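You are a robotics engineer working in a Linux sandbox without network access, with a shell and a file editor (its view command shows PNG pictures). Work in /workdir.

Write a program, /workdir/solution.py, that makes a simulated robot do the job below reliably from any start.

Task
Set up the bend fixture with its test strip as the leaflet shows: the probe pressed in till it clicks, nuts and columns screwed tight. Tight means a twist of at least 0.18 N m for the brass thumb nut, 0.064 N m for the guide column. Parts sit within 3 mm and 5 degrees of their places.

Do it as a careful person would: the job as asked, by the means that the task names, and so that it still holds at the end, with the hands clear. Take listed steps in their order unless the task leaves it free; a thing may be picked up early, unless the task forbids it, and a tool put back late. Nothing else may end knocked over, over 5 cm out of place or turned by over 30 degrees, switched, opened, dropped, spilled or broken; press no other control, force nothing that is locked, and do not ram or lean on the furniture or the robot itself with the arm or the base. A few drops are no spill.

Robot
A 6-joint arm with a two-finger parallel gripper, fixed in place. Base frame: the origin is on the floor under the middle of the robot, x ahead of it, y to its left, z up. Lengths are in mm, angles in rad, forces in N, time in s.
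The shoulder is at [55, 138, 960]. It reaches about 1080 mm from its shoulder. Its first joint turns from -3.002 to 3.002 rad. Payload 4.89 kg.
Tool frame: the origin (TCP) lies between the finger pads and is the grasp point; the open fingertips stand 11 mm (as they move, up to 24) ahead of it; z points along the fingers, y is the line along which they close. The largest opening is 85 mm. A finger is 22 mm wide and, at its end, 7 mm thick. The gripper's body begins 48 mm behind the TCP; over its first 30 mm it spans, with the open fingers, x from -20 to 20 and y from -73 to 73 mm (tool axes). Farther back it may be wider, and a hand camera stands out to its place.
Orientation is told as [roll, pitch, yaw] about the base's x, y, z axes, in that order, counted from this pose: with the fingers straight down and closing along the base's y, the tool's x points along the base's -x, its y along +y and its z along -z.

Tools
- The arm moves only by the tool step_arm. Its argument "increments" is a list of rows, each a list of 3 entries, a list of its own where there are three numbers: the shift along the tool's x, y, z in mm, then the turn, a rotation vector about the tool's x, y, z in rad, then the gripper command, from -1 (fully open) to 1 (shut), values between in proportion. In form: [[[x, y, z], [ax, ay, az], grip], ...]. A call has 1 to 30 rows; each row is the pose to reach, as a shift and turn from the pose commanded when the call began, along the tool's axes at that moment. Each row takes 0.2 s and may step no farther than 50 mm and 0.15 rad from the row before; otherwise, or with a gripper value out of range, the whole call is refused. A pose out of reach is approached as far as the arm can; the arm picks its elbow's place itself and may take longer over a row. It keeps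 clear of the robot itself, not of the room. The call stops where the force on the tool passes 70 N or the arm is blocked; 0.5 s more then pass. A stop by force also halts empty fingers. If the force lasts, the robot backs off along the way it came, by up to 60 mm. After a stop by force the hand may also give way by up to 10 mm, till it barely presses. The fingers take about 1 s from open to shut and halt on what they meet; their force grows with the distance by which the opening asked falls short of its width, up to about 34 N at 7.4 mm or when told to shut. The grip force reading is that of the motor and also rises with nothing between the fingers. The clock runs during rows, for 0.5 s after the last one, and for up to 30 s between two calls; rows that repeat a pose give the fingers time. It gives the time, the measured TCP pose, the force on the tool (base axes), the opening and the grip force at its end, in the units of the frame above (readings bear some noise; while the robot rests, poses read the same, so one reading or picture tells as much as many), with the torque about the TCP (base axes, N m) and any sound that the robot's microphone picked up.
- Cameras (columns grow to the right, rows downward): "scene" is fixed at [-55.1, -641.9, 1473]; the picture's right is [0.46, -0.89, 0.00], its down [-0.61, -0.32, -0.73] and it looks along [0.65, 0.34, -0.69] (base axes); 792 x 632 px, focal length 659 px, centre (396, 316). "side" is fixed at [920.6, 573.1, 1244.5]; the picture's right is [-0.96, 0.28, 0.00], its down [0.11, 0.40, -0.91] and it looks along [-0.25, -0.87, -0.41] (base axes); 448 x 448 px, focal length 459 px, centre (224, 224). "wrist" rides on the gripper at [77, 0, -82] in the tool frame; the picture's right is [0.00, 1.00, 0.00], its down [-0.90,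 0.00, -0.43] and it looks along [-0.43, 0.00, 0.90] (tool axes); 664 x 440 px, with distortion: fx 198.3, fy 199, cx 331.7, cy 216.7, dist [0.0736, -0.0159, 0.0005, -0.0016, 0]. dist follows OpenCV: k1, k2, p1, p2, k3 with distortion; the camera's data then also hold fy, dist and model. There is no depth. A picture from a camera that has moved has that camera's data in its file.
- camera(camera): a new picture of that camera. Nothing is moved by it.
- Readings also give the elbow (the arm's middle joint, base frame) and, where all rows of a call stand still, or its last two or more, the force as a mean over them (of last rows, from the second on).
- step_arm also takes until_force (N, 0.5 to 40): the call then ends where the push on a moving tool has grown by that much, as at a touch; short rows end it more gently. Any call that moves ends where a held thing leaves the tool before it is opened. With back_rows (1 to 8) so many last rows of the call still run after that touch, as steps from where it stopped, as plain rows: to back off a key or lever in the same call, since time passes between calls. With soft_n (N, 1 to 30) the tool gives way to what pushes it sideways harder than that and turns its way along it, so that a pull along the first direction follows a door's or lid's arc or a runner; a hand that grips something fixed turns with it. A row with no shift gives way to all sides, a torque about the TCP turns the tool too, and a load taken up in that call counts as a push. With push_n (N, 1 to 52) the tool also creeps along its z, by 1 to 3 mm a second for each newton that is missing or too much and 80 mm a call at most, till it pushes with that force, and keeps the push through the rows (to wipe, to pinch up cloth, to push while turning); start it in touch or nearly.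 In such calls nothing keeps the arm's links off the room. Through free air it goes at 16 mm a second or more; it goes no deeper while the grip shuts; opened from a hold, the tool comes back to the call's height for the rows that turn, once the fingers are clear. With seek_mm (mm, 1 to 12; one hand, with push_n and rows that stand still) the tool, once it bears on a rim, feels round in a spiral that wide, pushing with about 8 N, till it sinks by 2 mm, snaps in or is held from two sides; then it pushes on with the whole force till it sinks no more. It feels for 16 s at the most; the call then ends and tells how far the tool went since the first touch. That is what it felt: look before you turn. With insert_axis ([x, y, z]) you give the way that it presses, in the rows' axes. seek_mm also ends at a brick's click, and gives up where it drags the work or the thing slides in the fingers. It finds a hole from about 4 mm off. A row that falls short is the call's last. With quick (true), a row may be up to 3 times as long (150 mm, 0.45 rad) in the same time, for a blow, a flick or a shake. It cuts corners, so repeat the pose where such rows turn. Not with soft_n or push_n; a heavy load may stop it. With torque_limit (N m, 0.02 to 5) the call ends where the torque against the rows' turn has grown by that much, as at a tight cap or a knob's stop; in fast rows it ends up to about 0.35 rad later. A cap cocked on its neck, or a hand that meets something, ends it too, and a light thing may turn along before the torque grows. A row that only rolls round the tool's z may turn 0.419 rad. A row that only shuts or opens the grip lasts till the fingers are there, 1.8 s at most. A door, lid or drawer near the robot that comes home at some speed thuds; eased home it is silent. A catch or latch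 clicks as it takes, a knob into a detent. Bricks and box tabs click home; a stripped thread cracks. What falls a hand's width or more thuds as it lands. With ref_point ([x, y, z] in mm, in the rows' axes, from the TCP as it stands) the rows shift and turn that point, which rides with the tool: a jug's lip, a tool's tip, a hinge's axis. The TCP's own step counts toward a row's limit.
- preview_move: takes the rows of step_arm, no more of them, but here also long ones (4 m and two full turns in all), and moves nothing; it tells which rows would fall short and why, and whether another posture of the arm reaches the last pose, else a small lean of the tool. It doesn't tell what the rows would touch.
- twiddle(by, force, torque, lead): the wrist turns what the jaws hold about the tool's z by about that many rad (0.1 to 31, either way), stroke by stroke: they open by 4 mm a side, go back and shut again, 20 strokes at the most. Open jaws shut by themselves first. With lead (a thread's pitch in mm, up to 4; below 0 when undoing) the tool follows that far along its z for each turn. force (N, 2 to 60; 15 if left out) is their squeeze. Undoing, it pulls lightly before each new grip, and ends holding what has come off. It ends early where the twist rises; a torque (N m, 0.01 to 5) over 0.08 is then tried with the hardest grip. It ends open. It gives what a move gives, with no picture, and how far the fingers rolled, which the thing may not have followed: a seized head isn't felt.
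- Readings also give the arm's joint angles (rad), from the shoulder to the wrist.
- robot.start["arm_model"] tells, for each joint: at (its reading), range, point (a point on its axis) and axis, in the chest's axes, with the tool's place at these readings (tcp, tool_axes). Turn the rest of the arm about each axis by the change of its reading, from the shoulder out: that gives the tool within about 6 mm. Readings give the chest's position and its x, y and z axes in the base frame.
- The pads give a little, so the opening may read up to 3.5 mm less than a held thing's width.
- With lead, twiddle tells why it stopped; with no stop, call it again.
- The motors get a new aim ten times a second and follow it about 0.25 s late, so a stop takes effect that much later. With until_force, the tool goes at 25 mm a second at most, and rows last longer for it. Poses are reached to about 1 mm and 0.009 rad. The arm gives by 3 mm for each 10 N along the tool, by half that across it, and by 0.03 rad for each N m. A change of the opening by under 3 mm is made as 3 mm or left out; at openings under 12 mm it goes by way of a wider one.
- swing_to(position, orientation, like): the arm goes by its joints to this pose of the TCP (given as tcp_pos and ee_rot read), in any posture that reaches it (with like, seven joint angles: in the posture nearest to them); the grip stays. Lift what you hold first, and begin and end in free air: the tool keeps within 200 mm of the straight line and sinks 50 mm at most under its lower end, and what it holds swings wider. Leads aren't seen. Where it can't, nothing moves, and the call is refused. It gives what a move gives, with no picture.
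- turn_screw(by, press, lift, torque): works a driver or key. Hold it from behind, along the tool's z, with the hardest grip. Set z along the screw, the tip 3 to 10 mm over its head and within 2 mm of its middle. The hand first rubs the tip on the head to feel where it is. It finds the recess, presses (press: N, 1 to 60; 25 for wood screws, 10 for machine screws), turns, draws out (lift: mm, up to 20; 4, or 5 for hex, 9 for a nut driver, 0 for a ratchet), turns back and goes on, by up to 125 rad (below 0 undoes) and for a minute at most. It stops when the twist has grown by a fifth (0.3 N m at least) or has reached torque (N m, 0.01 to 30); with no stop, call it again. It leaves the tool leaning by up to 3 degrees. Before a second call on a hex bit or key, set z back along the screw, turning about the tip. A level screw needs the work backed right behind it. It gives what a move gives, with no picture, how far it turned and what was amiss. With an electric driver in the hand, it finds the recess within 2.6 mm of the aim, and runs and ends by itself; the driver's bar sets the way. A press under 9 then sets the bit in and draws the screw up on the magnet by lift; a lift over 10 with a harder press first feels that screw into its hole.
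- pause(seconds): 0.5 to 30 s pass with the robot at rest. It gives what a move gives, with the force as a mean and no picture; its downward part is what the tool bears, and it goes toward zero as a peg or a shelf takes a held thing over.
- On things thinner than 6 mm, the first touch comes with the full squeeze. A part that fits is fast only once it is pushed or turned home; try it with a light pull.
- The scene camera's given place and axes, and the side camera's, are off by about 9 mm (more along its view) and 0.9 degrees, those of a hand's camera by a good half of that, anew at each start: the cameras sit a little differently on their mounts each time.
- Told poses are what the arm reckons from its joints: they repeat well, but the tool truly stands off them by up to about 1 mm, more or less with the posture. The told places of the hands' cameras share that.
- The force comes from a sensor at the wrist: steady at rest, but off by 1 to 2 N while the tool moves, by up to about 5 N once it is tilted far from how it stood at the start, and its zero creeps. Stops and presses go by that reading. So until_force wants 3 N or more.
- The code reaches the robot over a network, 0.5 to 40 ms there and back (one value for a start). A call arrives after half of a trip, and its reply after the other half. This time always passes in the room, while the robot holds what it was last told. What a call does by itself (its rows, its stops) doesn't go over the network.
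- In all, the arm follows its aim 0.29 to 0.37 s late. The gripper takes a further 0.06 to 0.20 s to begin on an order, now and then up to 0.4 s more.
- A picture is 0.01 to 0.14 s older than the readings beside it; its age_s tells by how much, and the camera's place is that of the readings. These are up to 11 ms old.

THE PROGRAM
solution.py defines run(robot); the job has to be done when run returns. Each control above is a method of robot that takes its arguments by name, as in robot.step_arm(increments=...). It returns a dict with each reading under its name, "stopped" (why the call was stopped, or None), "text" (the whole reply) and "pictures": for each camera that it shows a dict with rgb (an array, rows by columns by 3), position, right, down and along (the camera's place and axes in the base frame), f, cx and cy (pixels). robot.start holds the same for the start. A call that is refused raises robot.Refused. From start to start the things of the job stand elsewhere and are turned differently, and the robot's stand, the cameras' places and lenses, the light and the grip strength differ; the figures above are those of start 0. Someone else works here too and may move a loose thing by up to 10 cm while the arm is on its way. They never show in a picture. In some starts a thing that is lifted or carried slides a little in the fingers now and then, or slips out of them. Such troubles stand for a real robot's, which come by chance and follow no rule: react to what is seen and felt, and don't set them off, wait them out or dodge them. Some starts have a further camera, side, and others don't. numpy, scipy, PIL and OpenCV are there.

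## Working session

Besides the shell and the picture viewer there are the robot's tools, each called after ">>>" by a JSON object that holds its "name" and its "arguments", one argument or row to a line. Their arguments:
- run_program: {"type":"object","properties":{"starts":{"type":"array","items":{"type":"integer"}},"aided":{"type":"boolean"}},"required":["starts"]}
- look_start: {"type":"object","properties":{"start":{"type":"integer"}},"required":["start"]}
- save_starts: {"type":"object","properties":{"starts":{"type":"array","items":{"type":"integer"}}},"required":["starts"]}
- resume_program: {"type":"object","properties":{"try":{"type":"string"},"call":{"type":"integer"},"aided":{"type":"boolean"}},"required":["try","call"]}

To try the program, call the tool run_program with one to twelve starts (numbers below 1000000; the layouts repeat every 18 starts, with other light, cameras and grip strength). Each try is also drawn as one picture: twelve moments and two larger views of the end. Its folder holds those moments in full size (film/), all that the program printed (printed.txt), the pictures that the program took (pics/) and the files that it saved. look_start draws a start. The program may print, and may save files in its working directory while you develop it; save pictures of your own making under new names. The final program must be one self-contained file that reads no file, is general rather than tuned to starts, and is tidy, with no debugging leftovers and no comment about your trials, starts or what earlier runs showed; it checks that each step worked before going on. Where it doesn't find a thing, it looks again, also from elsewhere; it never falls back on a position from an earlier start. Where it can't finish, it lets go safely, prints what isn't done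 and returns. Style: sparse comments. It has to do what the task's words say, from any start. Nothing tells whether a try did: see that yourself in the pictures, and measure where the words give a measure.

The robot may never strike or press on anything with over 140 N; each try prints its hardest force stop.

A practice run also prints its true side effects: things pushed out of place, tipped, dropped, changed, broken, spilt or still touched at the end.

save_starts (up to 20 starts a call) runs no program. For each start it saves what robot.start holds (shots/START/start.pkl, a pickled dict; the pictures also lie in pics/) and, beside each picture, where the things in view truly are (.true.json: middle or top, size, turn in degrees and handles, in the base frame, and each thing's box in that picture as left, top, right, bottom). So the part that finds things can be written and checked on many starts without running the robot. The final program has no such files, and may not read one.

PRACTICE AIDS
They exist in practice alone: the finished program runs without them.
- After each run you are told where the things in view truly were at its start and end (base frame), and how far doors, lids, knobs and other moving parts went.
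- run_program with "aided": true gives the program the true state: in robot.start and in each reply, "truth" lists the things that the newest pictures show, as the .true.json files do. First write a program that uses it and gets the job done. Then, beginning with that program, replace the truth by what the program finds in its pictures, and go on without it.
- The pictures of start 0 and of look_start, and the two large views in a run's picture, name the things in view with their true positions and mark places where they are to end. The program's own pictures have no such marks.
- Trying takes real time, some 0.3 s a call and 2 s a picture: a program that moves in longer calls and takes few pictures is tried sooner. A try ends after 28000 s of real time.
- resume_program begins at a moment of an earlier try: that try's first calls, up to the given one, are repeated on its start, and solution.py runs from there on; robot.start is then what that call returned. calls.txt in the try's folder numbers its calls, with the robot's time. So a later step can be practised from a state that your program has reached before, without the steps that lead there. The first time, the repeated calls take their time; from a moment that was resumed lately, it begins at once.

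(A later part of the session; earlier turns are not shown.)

```bash
cd /workdir; cat src/d_view.py src/e_arm.py
```

```text
# ---------------------------------------------------------------- pictures

SURE = 0.27


class View:
    """A picture with its camera; mount corrects the camera's told place."""

    def __init__(self, picture, mount=None, width=None):
        axes = np.array([picture["right"], picture["down"], picture["along"]], float).T
        self.told = pose(picture["position"], Rotation.from_matrix(axes).as_matrix())
        self.rgb = np.asarray(picture["rgb"], np.float32)
        self.f = np.array([picture["f"], picture.get("fy") or picture["f"]], float)
        self.c = np.array([picture["cx"], picture["cy"]], float) - 0.5
        self.dist = np.zeros(5) if picture.get("dist") is None else np.array(picture["dist"], float)
        self.width, self.classes = width, None
        self.mount(np.eye(4) if mount is None else mount)

    def mount(self, correction):
        self.pose = self.told @ correction
        self.tool = self.told @ inv(CAMERA)
        blocked = np.zeros(self.rgb.shape[:2], np.uint8)
        if self.width is not None:
            corners = apply(self.tool, hand_shape(round(self.width)).corners)
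            for box in corners[:88].reshape(-1, 8, 3):
                uv = self.project(box, clip=False)
                cv2.fillConvexPoly(blocked, cv2.convexHull(uv.round().astype(np.int32)), 1)
            blocked = cv2.dilate(blocked, np.ones((3, 3), np.uint8))
        blocked[:3] = blocked[-3:] = blocked[:, :3] = blocked[:, -3:] = 1
        self.free = blocked == 0

    @property
    def eye(self):
        return self.pose[:3, 3]

    def project(self, P, clip=True):
        Q = (P - self.eye) @ self.pose[:3, :3]
        depth = np.maximum(Q[..., 2], 1.0)
        x, y = Q[..., 0] / depth, Q[..., 1] / depth
        k1, k2, p1, p2, k3 = self.dist
        r2 = np.minimum(x * x + y * y, 3.9)
        gain = 1 + r2 * (k1 + r2 * (k2 + r2 * k3))
        uv = np.stack([x * gain + 2 * p1 * x * y + p2 * (r2 + 2 * x * x),
                       y * gain + 2 * p2 * x * y + p1 * (r2 + 2 * y * y)], -1) * self.f + self.c
        return np.where((r2 < 3.9)[..., None], uv, -9.0) if clip else uv

    def at(self, image, uv):
        h, w = self.free.shape
        return image[np.clip(uv[..., 1] + 0.5, 0, h - 1).astype(int), np.clip(uv[..., 0] + 0.5, 0, w - 1).astype(int)]

    def sees(self, P):
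        return self.at(self.free, self.project(P))

    def colours(self, white):
        """A bit for each colour that a pixel may have. A small glaring patch may be steel."""
        if self.classes is None:
            rgb = cv2.GaussianBlur(self.rgb, (0, 0), 0.7) + 3
            rgb /= white[rgb.mean(2).astype(int)]
            r, g, b = (rgb / rgb.mean(2, keepdims=True)).transpose(2, 0, 1)
            u, v = r - g, (r + g) / 2 - b
            measures = np.degrees(np.arctan2(v, u)) % 360, np.hypot(u, v), rgb.max(2)
            self.classes = np.zeros(r.shape, np.uint16)
            for colour, *ranges in COLOURS:
                fits = np.all([(lo <= m) & (m <= hi) for m, (lo, hi) in zip(measures, ranges)], 0)
                self.classes[fits] |= 1 << colour
            light = rgb.mean(2)
            usual = cv2.morphologyEx(cv2.blur(light, (5, 5)), cv2.MORPH_OPEN, np.ones((55, 55)))
            self.classes[(light > 1.12 * usual.clip(0.95)) & (measures[1] < 0.2)] |= 1 << STEEL
        return self.classes

    def compare(self, old, table, white):
        """Marks what has changed since an older view from the same place."""
        P = apply(table, grid((-600, -250), (600, 250), 25).reshape(-1, 3) + BED_TOP * Z)
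        P = P[self.sees(P) & old.sees(P)]
        warp = cv2.findHomography(old.project(P), self.project(P))[0]
        now, then = (cv2.GaussianBlur(rgb, (0, 0), 1) + 3
                     for rgb in (self.rgb, cv2.warpPerspective(old.rgb, warp, self.free.shape[::-1])))
        then *= np.median((now / then)[self.free], 0)
        change = np.maximum(now - cv2.dilate(then, None), cv2.erode(then, None) - now) - 0.06 * then
        changed = cv2.morphologyEx((change.max(2) > 5).astype(np.uint16), cv2.MORPH_CLOSE, np.ones((4, 4)))
        self.classes = self.colours(white) | changed << CHANGED

    def contour(self, shape, T, others=()):
        """The visible edge points of a shape at pose T, with their pixels and the normals in the picture."""
        P, tangent = shape.contour(apply(inv(T), self.eye))
        world = apply(T, P)
        uv = self.project(world)
        along = self.project(apply(T, P + 0.1 * tangent)) - uv
        length = np.linalg.norm(along, axis=1) * np.linalg.norm(world - self.eye, axis=1) / self.f[0]
        keep = self.at(self.free, uv) & (length > 0.035) & ~self.covered(world, others)
        return world[keep], uv[keep], unit(along[keep] @ [[0, 1], [-1, 0]])

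    def pull(self, P, uv, normal):
        """By how many pixels edge points move along their normals for a millimetre along each axis."""
        pull = np.stack([dot(self.project(P + 0.1 * e) - uv, normal) * 10 for e in (X, Y, Z)], 1)
        return pull * (abs(pull).max(1, keepdims=True) < 20)

    def covered(self, P, others):
        hidden = np.zeros(len(P), bool)
        ray = unit(P - self.eye)
        for shape, T in others:
            near = np.linalg.norm(np.cross(ray, apply(T, shape.centre) - self.eye), axis=1) < shape.radius
            if near.any():
                hidden[near] |= shape.hides(apply(inv(T), P[near] - 4 * ray[near]), apply(inv(T), self.eye), 0.3)
        return hidden

    def edges(self, uv, normal, span):
        """The best edge within span pixels of each point along its normal: offset and strength."""
        if not len(uv):
            return np.zeros(0), np.zeros(0)
        s = np.arange(-np.ceil(span) - 1.5, np.ceil(span) + 1.6, 0.5)
        line = uv[:, None] + normal[:, None] * s[:, None]
        side = (normal @ [[0, 1], [-1, 0]])[:, None]
        taps = [(line + k * side).astype(np.float32) for k in (-0.8, 0, 0.8)]
        light = (sum(cv2.remap(self.rgb, q, None, cv2.INTER_CUBIC) for q in taps).clip(1) / 765) ** 2.2
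        step = (light[:, 2:] - light[:, :-2]) * 116 / (light.mean(1, keepdims=True) + 0.004) ** 0.545
        G = np.sqrt((step ** 2).mean(2))
        a, b, c = G[:, :-2], G[:, 1:-1], G[:, 2:]
        offset = s[2:-2] + 0.25 * (a - c) / np.minimum(a - 2 * b + c, -1e-6)
        strength = b ** 2 / (b ** 2 + 7.0 ** 2)
        merit = ((b >= a) & (b >= c)) * strength * b ** 0.3 * np.exp(-(s[2:-2] / span) ** 2)
        pick = np.arange(len(uv)), merit.argmax(1)
        found = merit[pick] > 0
        return offset[pick] * found, strength[pick] * found


def table_white(views, frame):
    """The table top's colour, with the tint that it takes at each brightness."""
    P = grid((-520, -190), (520, 160), 12).reshape(-1, 3)
    P = apply(frame, P[BED.distance(P) > 25])
    rgb = np.vstack([view.at(view.rgb, view.project(P[view.sees(P)])) for view in views]) + 3
    light = rgb.mean(1)
    tint = rgb / light[:, None]
    bare = abs(tint - np.median(tint[light >= np.median(light)], 0)).max(1) < 0.08
    for _ in range(3):
        slope, base = np.polyfit(light[bare], tint[bare], 1)
        bare = abs(tint - base - light[:, None] * slope).max(1) < 0.035
    usual = np.median(light[bare])
    return usual * (base + np.arange(260.0).clip(0.6 * usual)[:, None] * slope)


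def closest(views, point, count, seen=True):
    views = [view for view in views if not seen or view.sees(point)]
    return sorted(views, key=lambda view: np.linalg.norm(view.eye - point))[:count]


def fit(shape, T, views, spans=(4, 3, 2, 1.5, 1), slack=(20, 20, 20, 0.5, 0.5, 0.5), others=(), axes=np.eye(3)):
    """Moves a shape till its edges lie on those in the views. Slack tells how far it may shift and turn."""
    moved, firm = np.zeros(6), np.diag(1 / np.square(slack))
    for span in spans:
        middle = apply(T, shape.centre)
        J, gaps, weights = [np.zeros((0, 6))], [[]], [[]]
        for view in views:
            world, uv, normal = view.contour(shape, T, others)
            if len(world) > 3:
                pull = view.pull(world, uv, normal)
                J.append(np.c_[pull @ axes, np.cross(world - middle, pull) @ axes])
                offset, strength = view.edges(uv, normal, span)
                gaps.append(offset)
                weights.append(strength)
        J, gaps, weights = np.vstack(J), np.concatenate(gaps), np.concatenate(weights)
        step = np.zeros(6)
        for scale in (0.8, 0.5, 0.35, 0.35):
            w = 2 * weights / (1 + ((gaps - J @ step) / (scale * span)) ** 2) ** 2 / span
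            step = np.linalg.solve((J.T * w) @ J + firm, (J.T * w) @ gaps - firm @ moved)
        moved += step
        T = shifted(turned(T, axes @ step[3:], middle), axes @ step[:3])
    return T


def edge_support(shape, T, views, others=(), least=0.35):
    """The share of a shape's visible edges that the views bear out; lower if less than `least` of them show."""
    marks = []
    for view in views:
        _, uv, normal = view.contour(shape, T, others)
        offset, strength = view.edges(uv, normal, 1.5)
        marks.extend(strength * np.exp(-(offset / 0.9) ** 2))
    return np.sum(marks) / max(len(marks), least * len(shape.edges) * len(views) ** 0.5, 1)


def slid_lengthwise(shape, T, views, others):
    """The best pose along the line of a shape's length, which a fit of its long edges leaves open."""
    size = np.ptp(shape.corners, axis=0)
    poses = [shifted(T, d * T[:3, size.argmax()]) for d in np.arange(-size.max() / 3, size.max() / 3, 1.3)]
    return max(poses, key=lambda T: edge_support(shape, T, views, others))


def colour_support(shape, T, views, white, others=()):
    """The share of a shape's visible skin that has its colour. Metal counts only where it mirrors the ceiling."""
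    marks = [np.full(2, 0.5)]
    skin = shape.skin[shape.skin[:, 6] >= 0]
    for view in views:
        eye = apply(inv(T), view.eye)
        ray = unit(eye - skin[:, :3])
        facing = (ray * skin[:, 3:6]).sum(1)
        mirrored = (2 * facing[:, None] * skin[:, 3:6] - ray) @ T[2, :3]
        shown = skin[(facing > 0.35) & ((skin[:, 6] < BLACK) | (mirrored > 0.2))]
        shown = shown[~shape.hides(shown[:, :3], eye)]
        P = apply(T, shown[:, :3])
        keep = view.sees(P) & ~view.covered(P, others)
        marks.append(view.at(view.colours(white), view.project(P[keep])) >> shown[keep, 6].astype(int) & 1)
    return np.concatenate(marks).mean()


def end_support(kind, T, views, white, others):
    """Whether something shows where a part juts out beyond its own reverse, from -1 to 1."""
    marks, skin, reverse = [np.zeros(12)], kind.shape.skin, inv(T @ kind.reverse)
    skin = skin[kind.shape.distance(apply(kind.reverse, skin[:, :3])) > 1.5]
    for view in views:
        eye, P = apply(inv(T), view.eye), apply(T, skin[:, :3])
        shown = (dot(unit(eye - skin[:, :3]), skin[:, 3:6]) > 0.5) & ~kind.shape.hides(skin[:, :3], eye)
        shown &= view.sees(P) & ~view.covered(P, others)
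        backed = kind.shape.hides(apply(reverse, P + 200 * unit(P - view.eye)), apply(reverse, view.eye), 1.5)
        uv, bare = view.project(P), skin[:, 6] < 0
        around = view.at(view.rgb, uv[:, None] + 2 * ring(8)[:, :2]).mean(-1)
        busy = np.ptp(around, axis=1) > 10 + 0.15 * around.max(1)
        own, steel = (view.at(view.colours(white), uv) >> colour & 1 > 0 for colour in (kind.colour, STEEL))
        # In front of the part's body, only bare steel against paint can be told.
        shown &= ~backed | (bare & (kind.colour < BLACK))
        marks.append(2.0 * np.where(backed, ~own, busy | np.where(bare, steel, own))[shown] - 1)
    return np.concatenate(marks).mean()


def calibrate(views, bed, mount, spans):
    """Finds the wrist camera's true mount and the bed's pose together, from views of the bed."""
    firm = np.diag(1 / np.square([8, 8, 12, 0.02, 0.02, 0.02, 50, 50, 50, 1]))
    for span in spans:
        J, gaps, weights = [], [], []
        for view in views:
            view.mount(mount)
            world, uv, normal = view.contour(BED_FACE, bed)
            pull, R = view.pull(world, uv, normal), view.pose[:3, :3]
            J.append(np.c_[-pull @ R, -np.cross(world - view.eye, pull) @ R,
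                           pull, np.cross(world - bed[:3, 3], pull)[:, 2]])
            offset, strength = view.edges(uv, normal, span)
            gaps.append(offset)
            weights.append(strength)
        J, gaps, weights = np.vstack(J), np.concatenate(gaps), np.concatenate(weights)
        moved, step = np.r_[mount[:3, 3], rotvec(mount), np.zeros(4)], np.zeros(10)
        for scale in (1, 0.6, 0.4, 0.3):
            w = weights / (1 + ((gaps - J @ step) / (scale * span)) ** 2)
            step = np.linalg.solve((J.T * w) @ J + firm, (J.T * w) @ gaps - firm @ moved)
        mount = mount @ pose(step[:3], rot(step[3:6]))
        bed = shifted(bed @ turn(step[9] * Z), step[6:9])
    for view in views:
        view.mount(mount)
    return mount, bed


# ---------------------------------------------------------------- the arm

class Kinematics:
    """Closed-form inverse kinematics for the elbow-up posture, with the lengths of the told model."""

    def __init__(self, start):
        model = start["arm_model"]
        chest = pose(start["chest position"], np.array(start["chest axes"]).T)
        P, axes = apply(chest, model["point"]), unit(model["axis"]) @ chest[:3, :3].T
        P[6] = P[5] + (P[6] - P[5]) @ axes[5] * axes[5]
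        flat = P - np.outer((P - P[0]) @ axes[1], axes[1])
        self.base, self.offset = P[0], (P[6] - P[0]) @ axes[1]
        self.upper, self.fore, self.wrist = (np.linalg.norm(flat[j] - flat[i]) for i, j in ((1, 3), (3, 4), (4, 6)))
        self.hand = np.linalg.norm(apply(chest, model["tcp"]) - P[6])
        self.limits = np.delete(np.array(model["range"]), 2, 0) + (0.15, -0.15)
        self.limits[2, 0], self.limits[4] = 0.25, (0.58, 2.56)

    def solve(self, poses):
        """Joint angles and points along the links for tool poses. Beyond reach the elbow comes out straight."""
        x, y, z, tcp = np.moveaxis(np.asarray(poses)[..., :3, :], -1, 0)
        flange = tcp - self.hand * z
        out = flange - self.base
        q1 = heading(out) - np.arcsin(np.minimum(self.offset / np.linalg.norm(out[..., :2], axis=-1), 1))
        u = np.stack([np.cos(q1), np.sin(q1), 0 * q1], -1)
        n = np.cross(Z, u)
        w = unit(np.cross(z, n))
        wrist = flange - self.wrist * w - self.offset * n
        a, b = dot(wrist - self.base, u), dot(wrist - self.base, Z)
        bend = np.clip((a * a + b * b - self.upper ** 2 - self.fore ** 2) / (2 * self.upper * self.fore), -1, 1)
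        q3 = np.arccos(bend)
        q2 = np.arctan2(a, b) - np.arctan2(self.fore * np.sin(q3), self.upper + self.fore * bend)
        q = [q1, q2, q3, q2 + q3 + np.arctan2(dot(z, u), -dot(z, Z)), np.arccos(np.clip(dot(z, n), -1, 1)),
             np.arctan2(dot(w, y), -dot(w, x))]
        elbow = self.base + self.upper * (np.sin(q2)[..., None] * u + np.cos(q2)[..., None] * Z)
        links = [flange - 45 * z] + [flange - k * w for k in (0, 70, 140)] + [wrist + k * n for k in (-25, 55)]
        links += [wrist + k * (elbow - wrist) for k in (0.15, 0.3, 0.5, 0.75)]
        return np.stack(q, -1), np.stack(links, -2)

    def able(self, poses):
        q, links = self.solve(poses)
        off_stand = np.linalg.norm(links[..., :6, :2], axis=-1).min(-1) > 300
        return off_stand & ((q > self.limits[:, 0]) & (q < self.limits[:, 1])).all(-1)

    def drawn_in(self, poses):
        """The poses, moved toward the robot as far as it takes to reach them."""
        poses = np.array(poses)
        for _ in range(100):
            far = self.solve(poses)[0][:, 2] < self.limits[2, 0] - 0.04
            if not far.any():
                break
            poses[far, :2, 3] -= 3 * unit(poses[far, :2, 3] - self.base[:2])
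        return poses

    def path(self, A, B):
        """Poses on a straight line from A to B, rolling the way that the last joint allows."""
        tip = swing(A[:3, 2], B[:3, 2])
        roll = rotvec((rot(tip) @ A[:3, :3]).T @ B[:3, :3])[2]

        def between(count):
            return [pose(A[:3, 3] + t * (B - A)[:3, 3], rot(t * tip) @ A[:3, :3] @ rot(t * roll * Z))
                    for t in np.linspace(0, 1, count)]

        last = self.solve(between(9))[0][:, 5]
        roll += last[-1] - np.unwrap(last)[-1]
        return between(int(max(apart(A, B)[0] / 27, np.hypot(np.linalg.norm(tip), roll) / 0.135)) + 2)[1:]


class Arm:
    def __init__(self, robot):
        self.robot = robot
        self.kinematics = Kinematics(robot.start)
        self.mount = np.eye(4)
        self.offsets, self.clicks, self.loaded = [], 0, False
        self.read(robot.start)
        self.aim = self.pose
        self.opening = min(85.0, self.width)

    def read(self, reply):
        self.told = pose(reply["tcp_pos"], Rotation.from_euler("xyz", reply["ee_rot"]).as_matrix() @ DOWN)
        self.pose = shifted(self.told, np.mean(self.offsets, 0)) if self.offsets else self.told
        self.width, self.text = reply["grip_width"], reply["text"]
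        self.clicks += any(sound in self.text.partition("heard")[2] for sound in ("snap", "click"))
        return reply

    def look(self):
        """A wrist picture. Its place is the finer reading of the tool's pose, and sets the frame for all."""
        view = View(self.robot.camera(camera="wrist")["pictures"]["wrist"], self.mount, self.width)
        self.offsets.append(view.tool[:3, 3] - self.told[:3, 3])
        self.pose = view.tool
        return view

    def rows(self, poses, **options):
        """Runs through the poses, one a row. True if nothing stopped it."""
        grip = float(np.clip(1 - self.opening / 42.5, -1, 1))
        for i in range(0, len(poses), 30):
            steps = [inv(self.aim) @ T for T in poses[i:i + 30]]
            reply = self.read(self.robot.step_arm(
                increments=[[T[:3, 3].tolist(), rotvec(T).tolist(), grip] for T in steps], **options))
            self.aim = self.aim @ steps[-1]
            if self.loaded and self.width < self.opening + 2:
                self.loaded = False
                raise Trouble("a part slipped from the fingers")
            stopped = reply["stopped"] or "out of reach" in self.text
            if stopped or "push_n" in options:
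                self.aim = self.pose
                return not stopped
        return True

    def line(self, T, step=20.0, **options):
        shift, angle = apart(self.aim, T)
        n = int(max(shift / step, angle / 0.12)) + 1
        return self.rows([blend(self.aim, T, (i + 1) / n) for i in range(n)], **options)

    def creep(self, T):
        """Comes down to a pose in two steps, each of which makes up for the error that is left."""
        for height in (3, 0):
            self.aim = self.pose
            self.line(raised(T, height), 8)

    def touch(self, T, force=5.0):
        """Goes straight down till it bears, at most a little past T. Gives the height that is left above T."""
        self.line(raised(self.aim, T[2, 3] - 10 - self.aim[2, 3]), 1.8, until_force=force)
        return self.pose[2, 3] - T[2, 3]

    def push(self, T, force, seek):
        """Feels round for a hole beneath and pushes into it. Gives the height that is left above T."""
        self.rows([self.aim] * 3, push_n=force, seek_mm=seek, insert_axis=(-self.aim[2, :3]).tolist())
        return self.pose[2, 3] - T[2, 3]

    def grip(self, opening, **options):
        self.opening, self.loaded = opening, False
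        self.rows([self.aim] * (5 if options else 1), **options)
        return self.width

    def twiddle(self, torque):
        """Screws on for a while. True once the twist has reached the torque."""
        stop = self.read(self.robot.twiddle(by=25, force=15, torque=torque, lead=PITCH))["stopped"] or ""
        self.aim, self.opening = self.pose, self.width
        if "nothing" in stop:
            raise Trouble("there was nothing to screw on")
        return "rose to the torque" in self.text
```

```bash
cd /workdir; cat src/f_world.py
```

```text
# ---------------------------------------------------------------- the bench

FLAT = (20, 20, 1e-3, 1e-5, 1e-5, 0.5)
SEATED = (20, 20, 0.3, 0.01, 0.01, 0.5)
FITTED = (2, 2, 1, 0.02, 0.02, 0.05)
SLIDING = (0.05, 0.05, 5, 0.001, 0.001, 0.001)


class Thing:
    def __init__(self, shape, T, kind=None, in_holder=False):
        self.shape, self.pose, self.kind = shape, T, kind
        self.in_holder, self.placed, self.upset = in_holder, False, False

    @property
    def middle(self):
        return apply(self.pose, self.shape.centre)


class Relief:
    """The heights of things above the table, one cell a millimetre."""
    LO, HI = np.array([-750, -400]), np.array([750, 500])

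    def __init__(self, frame, things, under=None):
        self.local = inv(frame)
        heights = np.zeros((self.HI - self.LO)[::-1], np.float32) if under is None else under.maps[0].copy()
        for thing in things:
            T = self.local @ thing.pose
            corners = apply(T, thing.shape.corners)[:, :2]
            lo, hi = np.clip([corners.min(0) - 1, corners.max(0) + 2], self.LO, self.HI).astype(int)
            (i, j), (k, m) = lo - self.LO, hi - self.LO
            if k > i and m > j:
                top = thing.shape.top(apply(inv(T), grid(lo, hi, 1)), T[2, :3])
                heights[j:m, i:k] = np.maximum(heights[j:m, i:k], top)
        self.maps = {0: heights}

    def room(self, P, margin=0):
        """The height of points above everything within the margin around them."""
        if margin not in self.maps:
            form = cv2.MORPH_ELLIPSE if margin < 8 else cv2.MORPH_RECT
            change = cv2.dilate if margin > 0 else cv2.erode
            self.maps[margin] = change(self.maps[0], cv2.getStructuringElement(form, (2 * abs(margin) + 1,) * 2))
        Q = apply(self.local, P)
        cell = np.clip(Q[..., :2] - self.LO + 0.5, 0, self.HI - self.LO - 1).astype(int)
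        return Q[..., 2] - self.maps[margin][cell[..., 1], cell[..., 0]]

    def settle(self, shape, T):
        """The pose in which a shape comes to rest when let down from T."""
        P = apply(T, shape.points)
        middle = P[:len(shape.skin)].mean(0)
        P = P[P[:, 2] < middle[2] + 1]
        slopes = grid((-0.32, -0.32), (0.33, 0.33), 0.02).reshape(-1, 3)
        lifts = (slopes @ (middle - P).T - self.room(P, -1)).max(1)
        k = np.argmin(lifts + np.linalg.norm(slopes, axis=1))
        return raised(turned(T, np.cross(slopes[k], Z), middle), lifts[k])


def stamp(layer, shape, colour, T, step):
    """How much better a top view matches inside than around the shape, for every shift of pose T."""
    P = apply(T, shape.skin[:, :3])
    top = (shape.skin[:, 3:6] @ T[2, :3] > 0.6) & (shape.skin[:, 6] == colour)
    top = P[top & ~shape.hides(shape.skin[:, :3], 1e4 * T[2, :3])]
    n = int(shape.radius / step) + 4
    cells = grid((-n, -n), (n + 1, n + 1), 1)[..., :2] * step
    gap, nearest = cKDTree(top[:, :2]).query(cells)
    beside = cKDTree(P[:, :2]).query(cells)[0]
    inside, around = gap < 0.72 * shape.step, (beside > shape.step) & (beside < shape.step + 2.2 * step)
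    kernel = inside / max(inside.sum(), 1) - around / around.sum()
    levels = np.round(top[nearest, 2] / 5) * 5
    return sum(cv2.filter2D(layer(level), -1, kernel * (levels == level)) for level in np.unique(levels[kernel != 0]))


def peaks(layer, shape, colour, poses, cells, count):
    """The best matches as (score, pose), with up to three turns for each place."""
    step = cells[0, 1, 0] - cells[0, 0, 0]
    scores = np.array([stamp(layer, shape, colour, T, step) for T in poses])
    size = (len(poses) // 8 * 2 + 1, *(int(0.5 * shape.radius / step) * 2 + 1,) * 2)
    best = np.argwhere((scores == ndimage.maximum_filter(scores, size, mode="wrap")) & (scores > 0.08))
    found = []
    for k, i, j in sorted(best, key=lambda index: -scores[tuple(index)]):
        if sum(np.linalg.norm(apply(T, shape.centre)[:2] - cells[i, j, :2]) < shape.radius for _, T in found) < 3:
            found.append((scores[k, i, j], shifted(poses[k], cells[i, j])))
        if len(found) == count:
            break
    return found


def find_bed(view, middle, size, heights):
    """The bed's likeliest pose in one picture, as a dark slab at one of these heights, and its support."""
    light = view.rgb[..., 0]
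    cells = grid(middle[:2] - size, middle[:2] + size, 6)
    guesses = []
    for height in heights:
        uv = view.project(cells + (height + BED_TOP) * Z)
        top, seen = view.at(light, uv), view.at(view.free, uv)
        around = ndimage.grey_closing(ndimage.median_filter(top * seen, 5), 33)
        dark = np.where(seen, np.clip(4.4 - 5 * top / (around + 1), 0, 1), 0.3)
        guesses += peaks(lambda _: dark, BED, BLACK, spins(36)[:18], cells + height * Z, 5)
    guesses.sort(key=lambda guess: -guess[0])
    fits = [fit(BED, T, [view], (10, 8, 6, 4, 3, 2, 1.5), (60, 60, 60, 1e-5, 1e-5, 0.5)) for _, T in guesses]
    return best([(edge_support(BED, T, [view]), T) for T in fits] + [(0, None)])


class Bench:
    """What is known of the table. Its frame lies under the bed, with y leading away from the robot."""

    def __init__(self, frame):
        self.frame = frame
        self.bed = Thing(BED, frame)
        self.leaflet = Thing(LEAFLET, frame @ pose((0, 186, 6), rot(1.055 * X)))
        self.boards, self.holders, self.parts = [], [], []
        self.ground = Relief(frame, [self.bed, self.leaflet, Thing(UNCHARTED, frame)])
        self.letdowns, self.seats = [], {}
        self.outline = self.white = None

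    def relief(self, without=()):
        return Relief(self.frame, [part for part in self.parts if part not in without], self.ground)

    def others(self, *without):
        things = [self.bed, self.leaflet] + self.holders + self.parts
        return [(thing.shape, thing.pose) for thing in things if thing not in without]

    def inland(self, cells):
        """How far places in the bench's frame lie from the table's edge."""
        return np.minimum(cells[..., :2] - self.outline[0], self.outline[1] - cells[..., :2]).min(-1)

    def layers(self, views, cells):
        """A function that tells how well the views agree on a colour at a height over the cells."""
        local = inv(self.leaflet.pose)
        behind = apply(local @ self.frame, cells).reshape(-1, 3)
        shown = [~LEAFLET.hides(behind, apply(local, view.eye), 2).reshape(cells.shape[:2]) for view in views]

        @functools.cache
        def samples(level):
            P = apply(self.frame, cells + level * Z)
            pixels = [view.project(P) for view in views]
            weights = np.multiply(shown, [view.at(view.free, uv) * (300 ** 2 / ((P - view.eye) ** 2).sum(-1)) ** 2
                                          for view, uv in zip(views, pixels)])
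            colours = [view.at(view.colours(self.white), uv) for view, uv in zip(views, pixels)]
            return np.array(colours), (weights / (sum(weights) + 0.05)).astype(np.float32)

        @functools.cache
        def layer(colour, level):
            colours, weights = samples(level)
            return ((colours >> colour & 1) * weights).sum(0)
        return layer

    def chart(self, views):
        """Finds the table's outline, the leaflet, the kit boards and the parts in their holders."""
        self.white = table_white(views, self.frame)
        cells = grid(Relief.LO, Relief.HI, 3)
        layer = self.layers(views, cells)
        bare = layer(TABLE, 0) + layer(GREEN, 0) > 0.5
        inner = (abs(cells[..., 0]) > 220) & (abs(cells[..., 0]) < 560), abs(cells[..., 1]) < 190
        self.outline = np.array([Relief.LO, Relief.HI], float)
        for axis, band in enumerate(inner[::-1]):
            along = cells[..., axis].mean(axis)
            off = along[(bare & band).sum(axis) < 0.55 * band.sum(axis)]
            beyond = (420, 180)[axis]
            self.outline[:, axis] = off[off < -beyond].max(initial=along[0]), off[off > beyond].min(initial=along[-1])

        near = closest(views, self.leaflet.pose[:3, 3], 8, seen=False)
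        tries = [fit(LEAFLET, shifted(self.leaflet.pose, self.frame[:3, :3] @ (x, y, 0)), near, (8, 6, 4, 3, 2), FLAT)
                 for x in range(-45, 46, 15) for y in (-15, 0, 15)]
        self.leaflet.pose = max(tries, key=lambda T: edge_support(LEAFLET, T, near))

        seats, self.boards, self.holders = [], [], []
        self.parts = [part for part in self.parts if part.placed]
        for side in (-1, 1):
            green = layer(GREEN, 5) * (side * cells[..., 0] > 0)
            for _, T in peaks(lambda _: green, BOARD, GREEN, spins(48)[np.arange(-12, 12)], cells, 1):
                T = self.frame @ T
                T = fit(BOARD, T, closest(views, T[:3, 3], 6), (8, 6, 4, 3, 2, 1.5), FLAT)
                self.boards.append(Thing(BOARD, T))
                self.holders.append(Thing(holders_shape(side), T))
                seats += [(KINDS[name], T @ pose((side * x, y, z))) for name, (x, y, z) in HOLDERS.items()]
        self.ground = Relief(self.frame, [self.bed, self.leaflet] + self.boards + self.holders)
        for kind, T in seats:
            near = closest(views, T[:3, 3], 4)
            found = fit(kind.shape, T, near, (3, 2, 1.5, 1), FLAT, self.others())
            if self.score(kind, found, near, self.others()) > SURE and apart(T, found)[0] < 5:
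                self.parts.append(Thing(kind.shape, found, kind, in_holder=True))

    def register(self, view, held=()):
        """Ties a view to the bed. Gives the bed's shift as the arm reckons it in that posture."""
        seen = fit(BED_FACE, self.frame, [view], (3, 2, 1.5, 1, 1), (2, 2, 1, 1e-5, 1e-5, 0.01),
                   self.others(self.bed) + list(held))
        view.pose = self.frame @ inv(seen) @ view.pose
        return seen @ inv(self.frame)

    def score(self, kind, T, views, others):
        """How well the views bear out a part at this pose, from 0 to 1. A place where it was not to be had counts less."""
        colour = colour_support(kind.shape, T, views, self.white, others)
        doubt = sum(name == kind.name and np.linalg.norm(apply(T, kind.shape.centre) - point) < 6
                    for name, point in self.letdowns)
        return edge_support(kind.shape, T, views, others) * min(1.0, 0.2 + 1.2 * colour) * 0.75 ** doubt

    def refine(self, kind, T, views, others, relief):
        """Fits a part as resting on what is known, as lying anyhow or as fallen into its seat. Gives score and pose."""
        shape = kind.shape
        free = fit(shape, T, views, others=others)
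        up = max(np.vstack([kind.ups @ S[:3, :3] for S in kind.same]), key=lambda u: u @ free[2, :3])
        if kind.round and abs(up[2]) < 0.5:
            up = unit(free[2, :3] * (1, 1, 0))
        level = turned(free, swing(free[:3, :3] @ up, Z), apply(free, shape.centre))
        resting = fit(shape, relief.settle(shape, level), views, (3, 2, 1.5, 1), FLAT, others)
        sunk = -np.percentile(relief.room(apply(free, shape.skin[:, :3])), 1)
        doubt = 0.05 + 0.03 * max(0, abs(sunk) - 1.5)
        fits = [(self.score(kind, resting, views, others), resting), (self.score(kind, free, views, others) - doubt, free)]
        if kind in self.seats and kind.miss(T, self.seats[kind])[0] < 25:
            seated = fit(shape, self.seats[kind], views, slack=FITTED, others=others)
            score = self.score(kind, seated, views, others)
            fits += [(score + 0.03, seated)] * int(score > PLAIN[kind.name])
        return best(fits)

    def review(self, part, views):
        """Fits a loose part anew. Gives its score, and its lead over the poses that it might be mistaken for."""
        kind, others = part.kind, self.others(part)
        if part.in_holder:
            part.pose = fit(kind.shape, part.pose, views, slack=SEATED, others=others)
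            return self.score(kind, part.pose, views, others), 1
        relief = self.relief([other for other in self.parts if not other.placed])

        def weigh(guess, doubt=0.0):
            score, T = self.refine(kind, guess, views, others, relief)
            end = min(0.3, end_support(kind, T, views, self.white, others))
            return score + 0.35 * end - doubt, score, T

        fits = [weigh(part.pose @ T) for T in kind.lookalikes]
        fits.append(weigh(slid_lengthwise(kind.shape, best(fits)[2], views, others), 0.04))
        fits.append(weigh(best(fits)[2] @ kind.reverse))
        merit, score, part.pose = best(fits)
        return score, merit - max([rival for rival, _, T in fits if kind.miss(T, part.pose)[1] > 0.5], default=0)

    def guesses(self, kind, cells, layer, known, *signs):
        """Poses in which a part may rest on what is known, by its colour or by other signs, each with a bonus."""
        steel = kind.colour in (STEEL, BLACK)
        alike = [self.leaflet] + [self.bed] * steel + self.holders * (kind.name in ("roller", "washer"))
        cover = Relief(self.frame, alike + [part for part in self.parts if steel or not part.placed])
        vacant = (cover.room(apply(self.frame, cells * (1, 1, 0)), 2) > -1) & (cells[..., 1] > self.outline[0, 1])
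        return [(0.3 * (match - 0.6) - 0.03 * (i > 0), known.settle(kind.shape, self.frame @ T))
                for sign in (lambda level: layer(kind.colour, level) * vacant, *signs) for i, up in enumerate(kind.ups)
                for match, T in peaks(sign, kind.shape, kind.colour, kind.rests(up, 24), cells, 4 if i else 10)]

    def drape(self, cells):
        """Lays the cells over what a loose part can lie on, and gives the relief of that."""
        known = self.relief([part for part in self.parts if not part.placed])
        cells[..., 2] = ndimage.median_filter(-known.room(apply(self.frame, cells)), 9)
        return known

    def sift(self, kind, guesses, views, known):
        fits = [(0, self.frame)]
        for bonus, T in guesses:
            score, T = self.refine(kind, T, closest(views, apply(T, kind.shape.centre), 4), self.others(), known)
            fits += [(score + bonus, T)] * (not self.taken(kind, T))
        return fits

    def enter(self, kind, fits, views):
        score, T = best(fits)
        if score > SURE:
            part = Thing(kind.shape, T, kind)
            self.review(part, closest(views, part.middle, 4))
            self.parts.append(part)

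    def search(self, views):
        """Looks for all missing parts on the whole table."""
        cells = grid((-660, -260), (660, 360), 3)
        known, layer = self.drape(cells), self.layers(views, cells)
        for kind in self.missing():
            self.enter(kind, self.sift(kind, self.guesses(kind, cells, layer, known), views, known), views)

    def search_near(self, kind, last, views, compared):
        """Looks for a lost part around its last pose, with the help of views that show what has changed."""
        middle = apply(inv(self.frame), last[:3, 3])[:2]
        cells = grid(middle - 180, middle + 180, 2.5)
        known, layer, changes = self.drape(cells), self.layers(views, cells), self.layers(compared, cells)

        def novelty(T):
            P = apply(T, kind.shape.skin[:, :3])
            shown = [P[view.sees(P) & ~view.covered(P, self.others())] for view in compared]
            shares = [np.mean(view.at(view.classes, view.project(Q)) >> CHANGED)
                      for view, Q in zip(compared, shown) if len(Q) > len(P) / 3]
            expected = any(kind.miss(T, other)[0] < 8 for other in (last, self.seats.get(kind, last)))
            on_bed = BED.distance(apply(inv(self.frame), P.mean(0)) * (1, 1, 0)) < 5
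            return 1 if expected else min(1, 0.3 + 1.4 * (min if on_bed else max)(shares, default=0.4))

        def sift(guesses):
            return [(score * novelty(T), T) for score, T in self.sift(kind, guesses, views, known)]

        fits = sift(self.guesses(kind, cells, layer, known, functools.partial(changes, CHANGED))
                    + [(0, last), (0, self.seats.get(kind, last))])
        if best(fits)[0] < 0.6:
            fits += sift(self.tumbles(kind, views, compared, middle, known))
            for _ in range(3):
                poses = np.array([T for _, T in sorted(fits, key=first)[-8:]] * 4)
                fits += sift([(-0.03, T) for T in jiggled(poses, kind.shape.centre, 3, 0.2)])
        self.enter(kind, fits, views)

    def tumbles(self, kind, views, compared, middle, known):
        """Guesses for a part that lies any way up on other things: the poses that best cover what has changed."""
        shape, corner = kind.shape, np.r_[middle - 180, 0]
        cells = grid(corner, corner + 360, 3)
        layer, changes = self.layers(views, cells), self.layers(compared, cells)
        signs = np.array([changes(CHANGED, z) * (0.3 + layer(kind.colour, z)) for z in range(0, 150, 3)]).T
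        P = RANDOM.permutation(shape.skin[:, :3] - shape.skin[:, 3:6])[:200]

        def let_down(poses):
            poses[:, 2, 3] += 1 - known.room(apply_each(poses, P), -1).min(1)
            index = (apply_each(inv(self.frame) @ poses, P) - corner) / 3
            return ndimage.map_coordinates(signs, index.T, order=0).mean(0), poses

        odds = signs.max(2).T.ravel().astype(float) ** 4 + 1e-9
        places = apply(self.frame, RANDOM.choice(cells.reshape(-1, 3), 8000, p=odds / odds.sum()))
        cover, poses = let_down(jiggled(np.array([pose(p - shape.centre) for p in places]), shape.centre, 1, 9))
        for count in range(1500, 300, -40):
            keep = np.argsort(-cover)[:count]
            gain, moved = let_down(jiggled(poses[keep], shape.centre, 2, 0.15))
            better = gain > cover[keep]
            cover, poses = np.maximum(gain, cover[keep]), np.where(better[:, None, None], moved, poses[keep])
        guesses = []
        for T in poses[np.argsort(-cover)]:
            if len(guesses) < 50 and all(np.dot(kind.miss(T, other), (1, 20)) > 9 for _, other in guesses):
                guesses.append((-0.03, T))
        return guesses

    def taken(self, kind, T):
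        """Whether another part is known to be there."""
        P = apply(T, kind.shape.skin[:, :3] - 1.2 * kind.shape.skin[:, 3:6])
        seated = kind in self.seats and kind.miss(T, self.seats[kind])[0] < 4
        return any(np.mean(part.shape.distance(apply(inv(part.pose), P)) < 0) > 0.12
                   for part in self.parts if not (seated and part.placed))

    def missing(self):
        wanted, known = [KINDS[step.name] for step in STEPS], [part.kind for part in self.parts]
        return [kind for kind in KINDS.values() for _ in range(wanted.count(kind) - known.count(kind))]
```

```bash
cd /workdir; cat src/g_plan.py
```

```text
# ---------------------------------------------------------------- planning

STEEPEST = 0.97
# Spare opening, margin around the fingers, and what it costs to make do with so little.
ROOM = ((4, 0, 3.2), (7, 1, 1.4), (10, 2, 0.5), (14, 3, 0.0))

Grasps = collections.namedtuple("Grasps", "poses widths costs")
Stance = collections.namedtuple("Stance", "part tool width opening")
Move = collections.namedtuple("Move", "cost take leave final")


@functools.cache
def grasps_of(kind):
    """Tool poses in a part's own frame; those that cover more of a patch cost less."""
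    found, seen = [], set()
    for axis, width, lo, hi, cost in kind.grips:
        patch = np.array(list(itertools.product(*(np.unique(np.linspace(a, b, 9)) for a, b in zip(lo, hi)))))
        for y, pitch in itertools.product((axis, -axis), np.arange(48) * PI / 24):
            z = rot(pitch * y) @ np.roll(axis, 1)
            middle = pose(patch.mean(0), np.c_[np.cross(y, z), y, z])
            if kind.key(middle) in seen:
                continue
            seen.add(kind.key(middle))
            across, _, along = apply(inv(middle), patch).T
            depths = np.r_[along.max() + np.array([8, 5, 2.5, 0.4]), along.max() * np.array([0.8, 0.5, 0.25, 0])]
            for aside, depth in itertools.product((0, -4, 4, -8, 8), np.unique(depths.round(1))):
                borne = np.mean(np.clip((depth - along + 1) / 3, 0, 1) * np.clip((12 - abs(across - aside)) / 3, 0, 1))
                G = middle @ pose((aside, 0, depth - reach(width)))
                hand = hand_shape(round(width) + 3)
                if borne > 0.35 and hand.distance(apply(inv(G), kind.shape.points[::5])).min() > 0.5:
                    found.append((G, width, cost + 3 * (1 - borne) + 0.07 * abs(aside) + 0.02 * abs(depth - 6.5)))
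    return Grasps(*map(np.array, zip(*found)))


class Site:
    """The ways in which the hand can hold a part at one pose. Room is checked only when a way is asked for."""

    def __init__(self, planner, kind, T, relief, grasps, final=False):
        self.relief, self.grasps, self.drop = relief, grasps, 1.2 * final
        self.parts = T @ kind.same
        self.tools = self.parts[:, None] @ grasps.poses
        downward = self.tools[..., 2, 2] < -np.cos(STEEPEST)
        tools = self.tools[downward]
        q = planner.kinematics.solve(tools)[0]
        cost = 3 * (1 + tools[:, 2, 2]) + 2 * abs(tools[:, 2, 1]) + 0.04 * abs(q[:, 5]) + 2 * (0.55 - q[:, 2]).clip(0)
        cost += 0.6 * final * (tools[:, 2, 2] > -0.999)
        for failed in planner.failures:
            cost += (np.linalg.norm((tools - failed)[:, :3, 3], axis=1) < 25) * (dot(tools[:, :3, 1], failed[:3, 1]) > 0.9)
        self.cost = np.full(downward.shape, np.inf)
        self.cost[downward] = np.where(planner.handy(tools, relief), cost, np.inf)
        self.least, self.stances = self.cost.min(0), {}

    def stance(self, g):
        if g not in self.stances:
            width, live = round(self.grasps.widths[g]), np.flatnonzero(np.isfinite(self.cost[:, g]))
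            self.least[g], self.stances[g] = np.inf, None
            for spare, margin, extra in ROOM:
                shut, wide = hand_shape(width), hand_shape(width + spare)
                for points, around, under in ((shut.fingers, margin, 0.7 - self.drop), (wide.fingers, margin, -self.drop),
                                              (wide.body, 3 + 3 * margin, 2 + 2 * margin)):
                    live = live[self.relief.room(apply_each(self.tools[live, g], points), around).min(-1) > under]
                if not len(live):
                    break
                s = live[self.cost[live, g].argmin()]
                if self.cost[s, g] + extra < self.least[g]:
                    self.least[g] = self.cost[s, g] + extra
                    self.stances[g] = Stance(self.parts[s], self.tools[s, g], self.grasps.widths[g], width + spare)
        return self.stances[g]


def cheapest(*sites):
    """The cost of the best grasp that serves at all these sites, and its stance at each."""
    while True:
        total = sites[0].grasps.costs + sum(site.least for site in sites)
        g = total.argmin()
        unchecked = [site for site in sites if g not in site.stances]
        if not unchecked or np.isinf(total[g]):
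            return total[g], *(site.stances.get(g) for site in sites)
        unchecked[0].stance(g)


class Planner:
    def __init__(self, kinematics, bench):
        self.kinematics, self.bench = kinematics, bench
        self.failures = []

    def handy(self, poses, relief):
        """Which poses the arm can come down to from above, with its links clear."""
        links = self.kinematics.solve(poses)[1]
        return self.kinematics.able(poses) & self.kinematics.able(raised(poses, 70)) & (relief.room(links, 55).min(-1) > 65)

    def clear(self, poses, points, relief, floor=0):
        P = apply_each(np.array(poses), points)
        return (P[..., 2].min() > self.bench.frame[2, 3] + floor and relief.room(P, 16).min() > 15
                and relief.room(self.kinematics.solve(poses)[1], 55).min() > 65)

    def route(self, A, B, points):
        """The lowest way from A to B on which these points of the tool's frame touch nothing."""
        relief, path = self.bench.relief(), self.kinematics.path
        floor = 42 if np.linalg.norm((A - B)[:2, 3]) > 100 else 0
        for height in min(A[2, 3], B[2, 3]) + np.arange(0, 400, 12):
            a, b = (raised(T, max(0, height - T[2, 3])) for T in (A, B))
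            if self.clear(self.kinematics.drawn_in([a] + path(a, b)), points, relief, floor):
                climb, descent = path(A, a) * int(height > A[2, 3]), path(b, B) * int(height > B[2, 3])
                return self.kinematics.drawn_in(climb + path(a, b) + descent)
        raise Trouble("there is no free way for the arm")

    def lookout(self, point, distance, now, points, facing=None):
        """A tool pose from which the camera sees the point past the fingers."""
        over = np.cross(unit((point - self.kinematics.base) * (1, 1, 0)), Z)
        options = np.array(list(itertools.product((0, 0.2, 0.4, 0.6), np.arange(12) * PI / 6, (0, 30, 60, 100, 160))))
        turns = [rot(tilt * over) @ rot((heading(-now[:3, 0]) + yaw) * Z) @ DOWN for tilt, yaw, _ in options]
        poses = np.array([pose(point - R @ (CAMERA[:3, 3] + (distance + extra) * SIGHT), R)
                          for R, extra in zip(turns, options[:, 2])])
        if facing is None:
            roll = self.kinematics.solve(poses)[0][:, 5] - self.kinematics.solve(now)[0][5]
        else:
            roll = wrap(heading(poses[:, :3, 0]) - facing)
        cost = 1.5 * options[:, 0] + options[:, 2] / 80 + 0.4 * abs(roll)
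        relief, able = self.bench.relief(), self.kinematics.able(poses)
        return next((poses[i] for i in np.argsort(cost) if able[i] and self.clear([poses[i]], points, relief)), None)

    def free_spot(self, shape, without=()):
        """A free and handy piece of the table."""
        cells, relief = grid((-540, -210), (540, 160), 4), self.bench.relief(without)
        P = apply(self.bench.frame, cells)
        free = ndimage.distance_transform_edt((relief.room(P, 2) > -0.5) & (self.bench.inland(cells) > 15)) * 4
        awkward = (abs(np.linalg.norm((P - self.kinematics.base)[..., :2], axis=-1) - 650) - 70).clip(0)
        merit = np.minimum(free, shape.radius + 45) - 0.03 * np.linalg.norm(cells, axis=-1) - 0.15 * awkward
        return P.reshape(-1, 3)[merit.argmax()]

    def stops(self, part, relief, grasps):
        """Sites for setting a part down on the table."""
        kind, spot = part.kind, self.free_spot(part.shape, [part])
        return [Site(self, kind, shifted(T, spot), relief, grasps)
                for up in kind.ups[:kind.stable] for T in kind.rests(up, 8)]

    def drag(self, part):
        """A tool pose with the shut fingertips on top of a part, and the shift that draws it out of a tight place."""
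        relief, hand = self.bench.relief([part]), hand_shape(0)
        P = apply(part.pose, part.shape.points)
        crest = P[P[:, 2] > P[:, 2].max() - 1].mean(0)

        def hindrance(way):
            return -sum(relief.room(P + k * way, margin).clip(None, 0).mean() for k, margin in ((0.3, 0), (1, 0), (1, 12)))

        ways = sorted(18 * ring(16), key=hindrance)[:4]
        for way, ahead, lean, yaw in itertools.product(ways, (0, 0.3, 0.6), (0, 0.25, 0.5), (0, PI, PI / 2, -PI / 2)):
            R = rot(lean * np.cross(Z, unit(way))) @ rot((heading(way) + yaw) * Z) @ DOWN
            tools = np.array([pose(crest + (ahead + k) * way - reach(0) * R[:, 2], R) for k in (0, 1)])
            if (self.handy(tools, relief).all() and relief.room(apply_each(tools, hand.fingers), 1).min() > 1
                    and relief.room(apply_each(tools, hand.body), 5).min() > 4):
                return tools[0], way
        raise Trouble(f"there is no way to grasp the {part.kind.name}")

    def move(self, part, goal, without=()):
        """The next move of a part: to its goal, or to the table for a better grasp. No goal means out of the way."""
        kind, grasps, relief = part.kind, grasps_of(part.kind), self.bench.relief([part, *without])
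        start = Site(self, kind, part.pose, relief, grasps)
        if goal is None:
            return Move(*min((cheapest(start, stop) for stop in self.stops(part, relief, grasps)), key=first), False)
        end = Site(self, kind, goal, relief, grasps, final=True)
        link = functools.cache(cheapest)
        move = Move(*link(start, end), True)
        stops = self.stops(part, relief, grasps) if move.cost > 4 else []
        for count in (1, 2):
            for via in itertools.permutations(stops, count) if move.cost > 4 * count else ():
                cost = 2 * count
                for a, b in zip((via[-1], start, *via), (end, *via)):
                    cost += link(a, b)[0] if cost < move.cost else 0
                if cost < move.cost:
                    move = Move(cost, *link(start, via[0])[1:], False)
        return move
```

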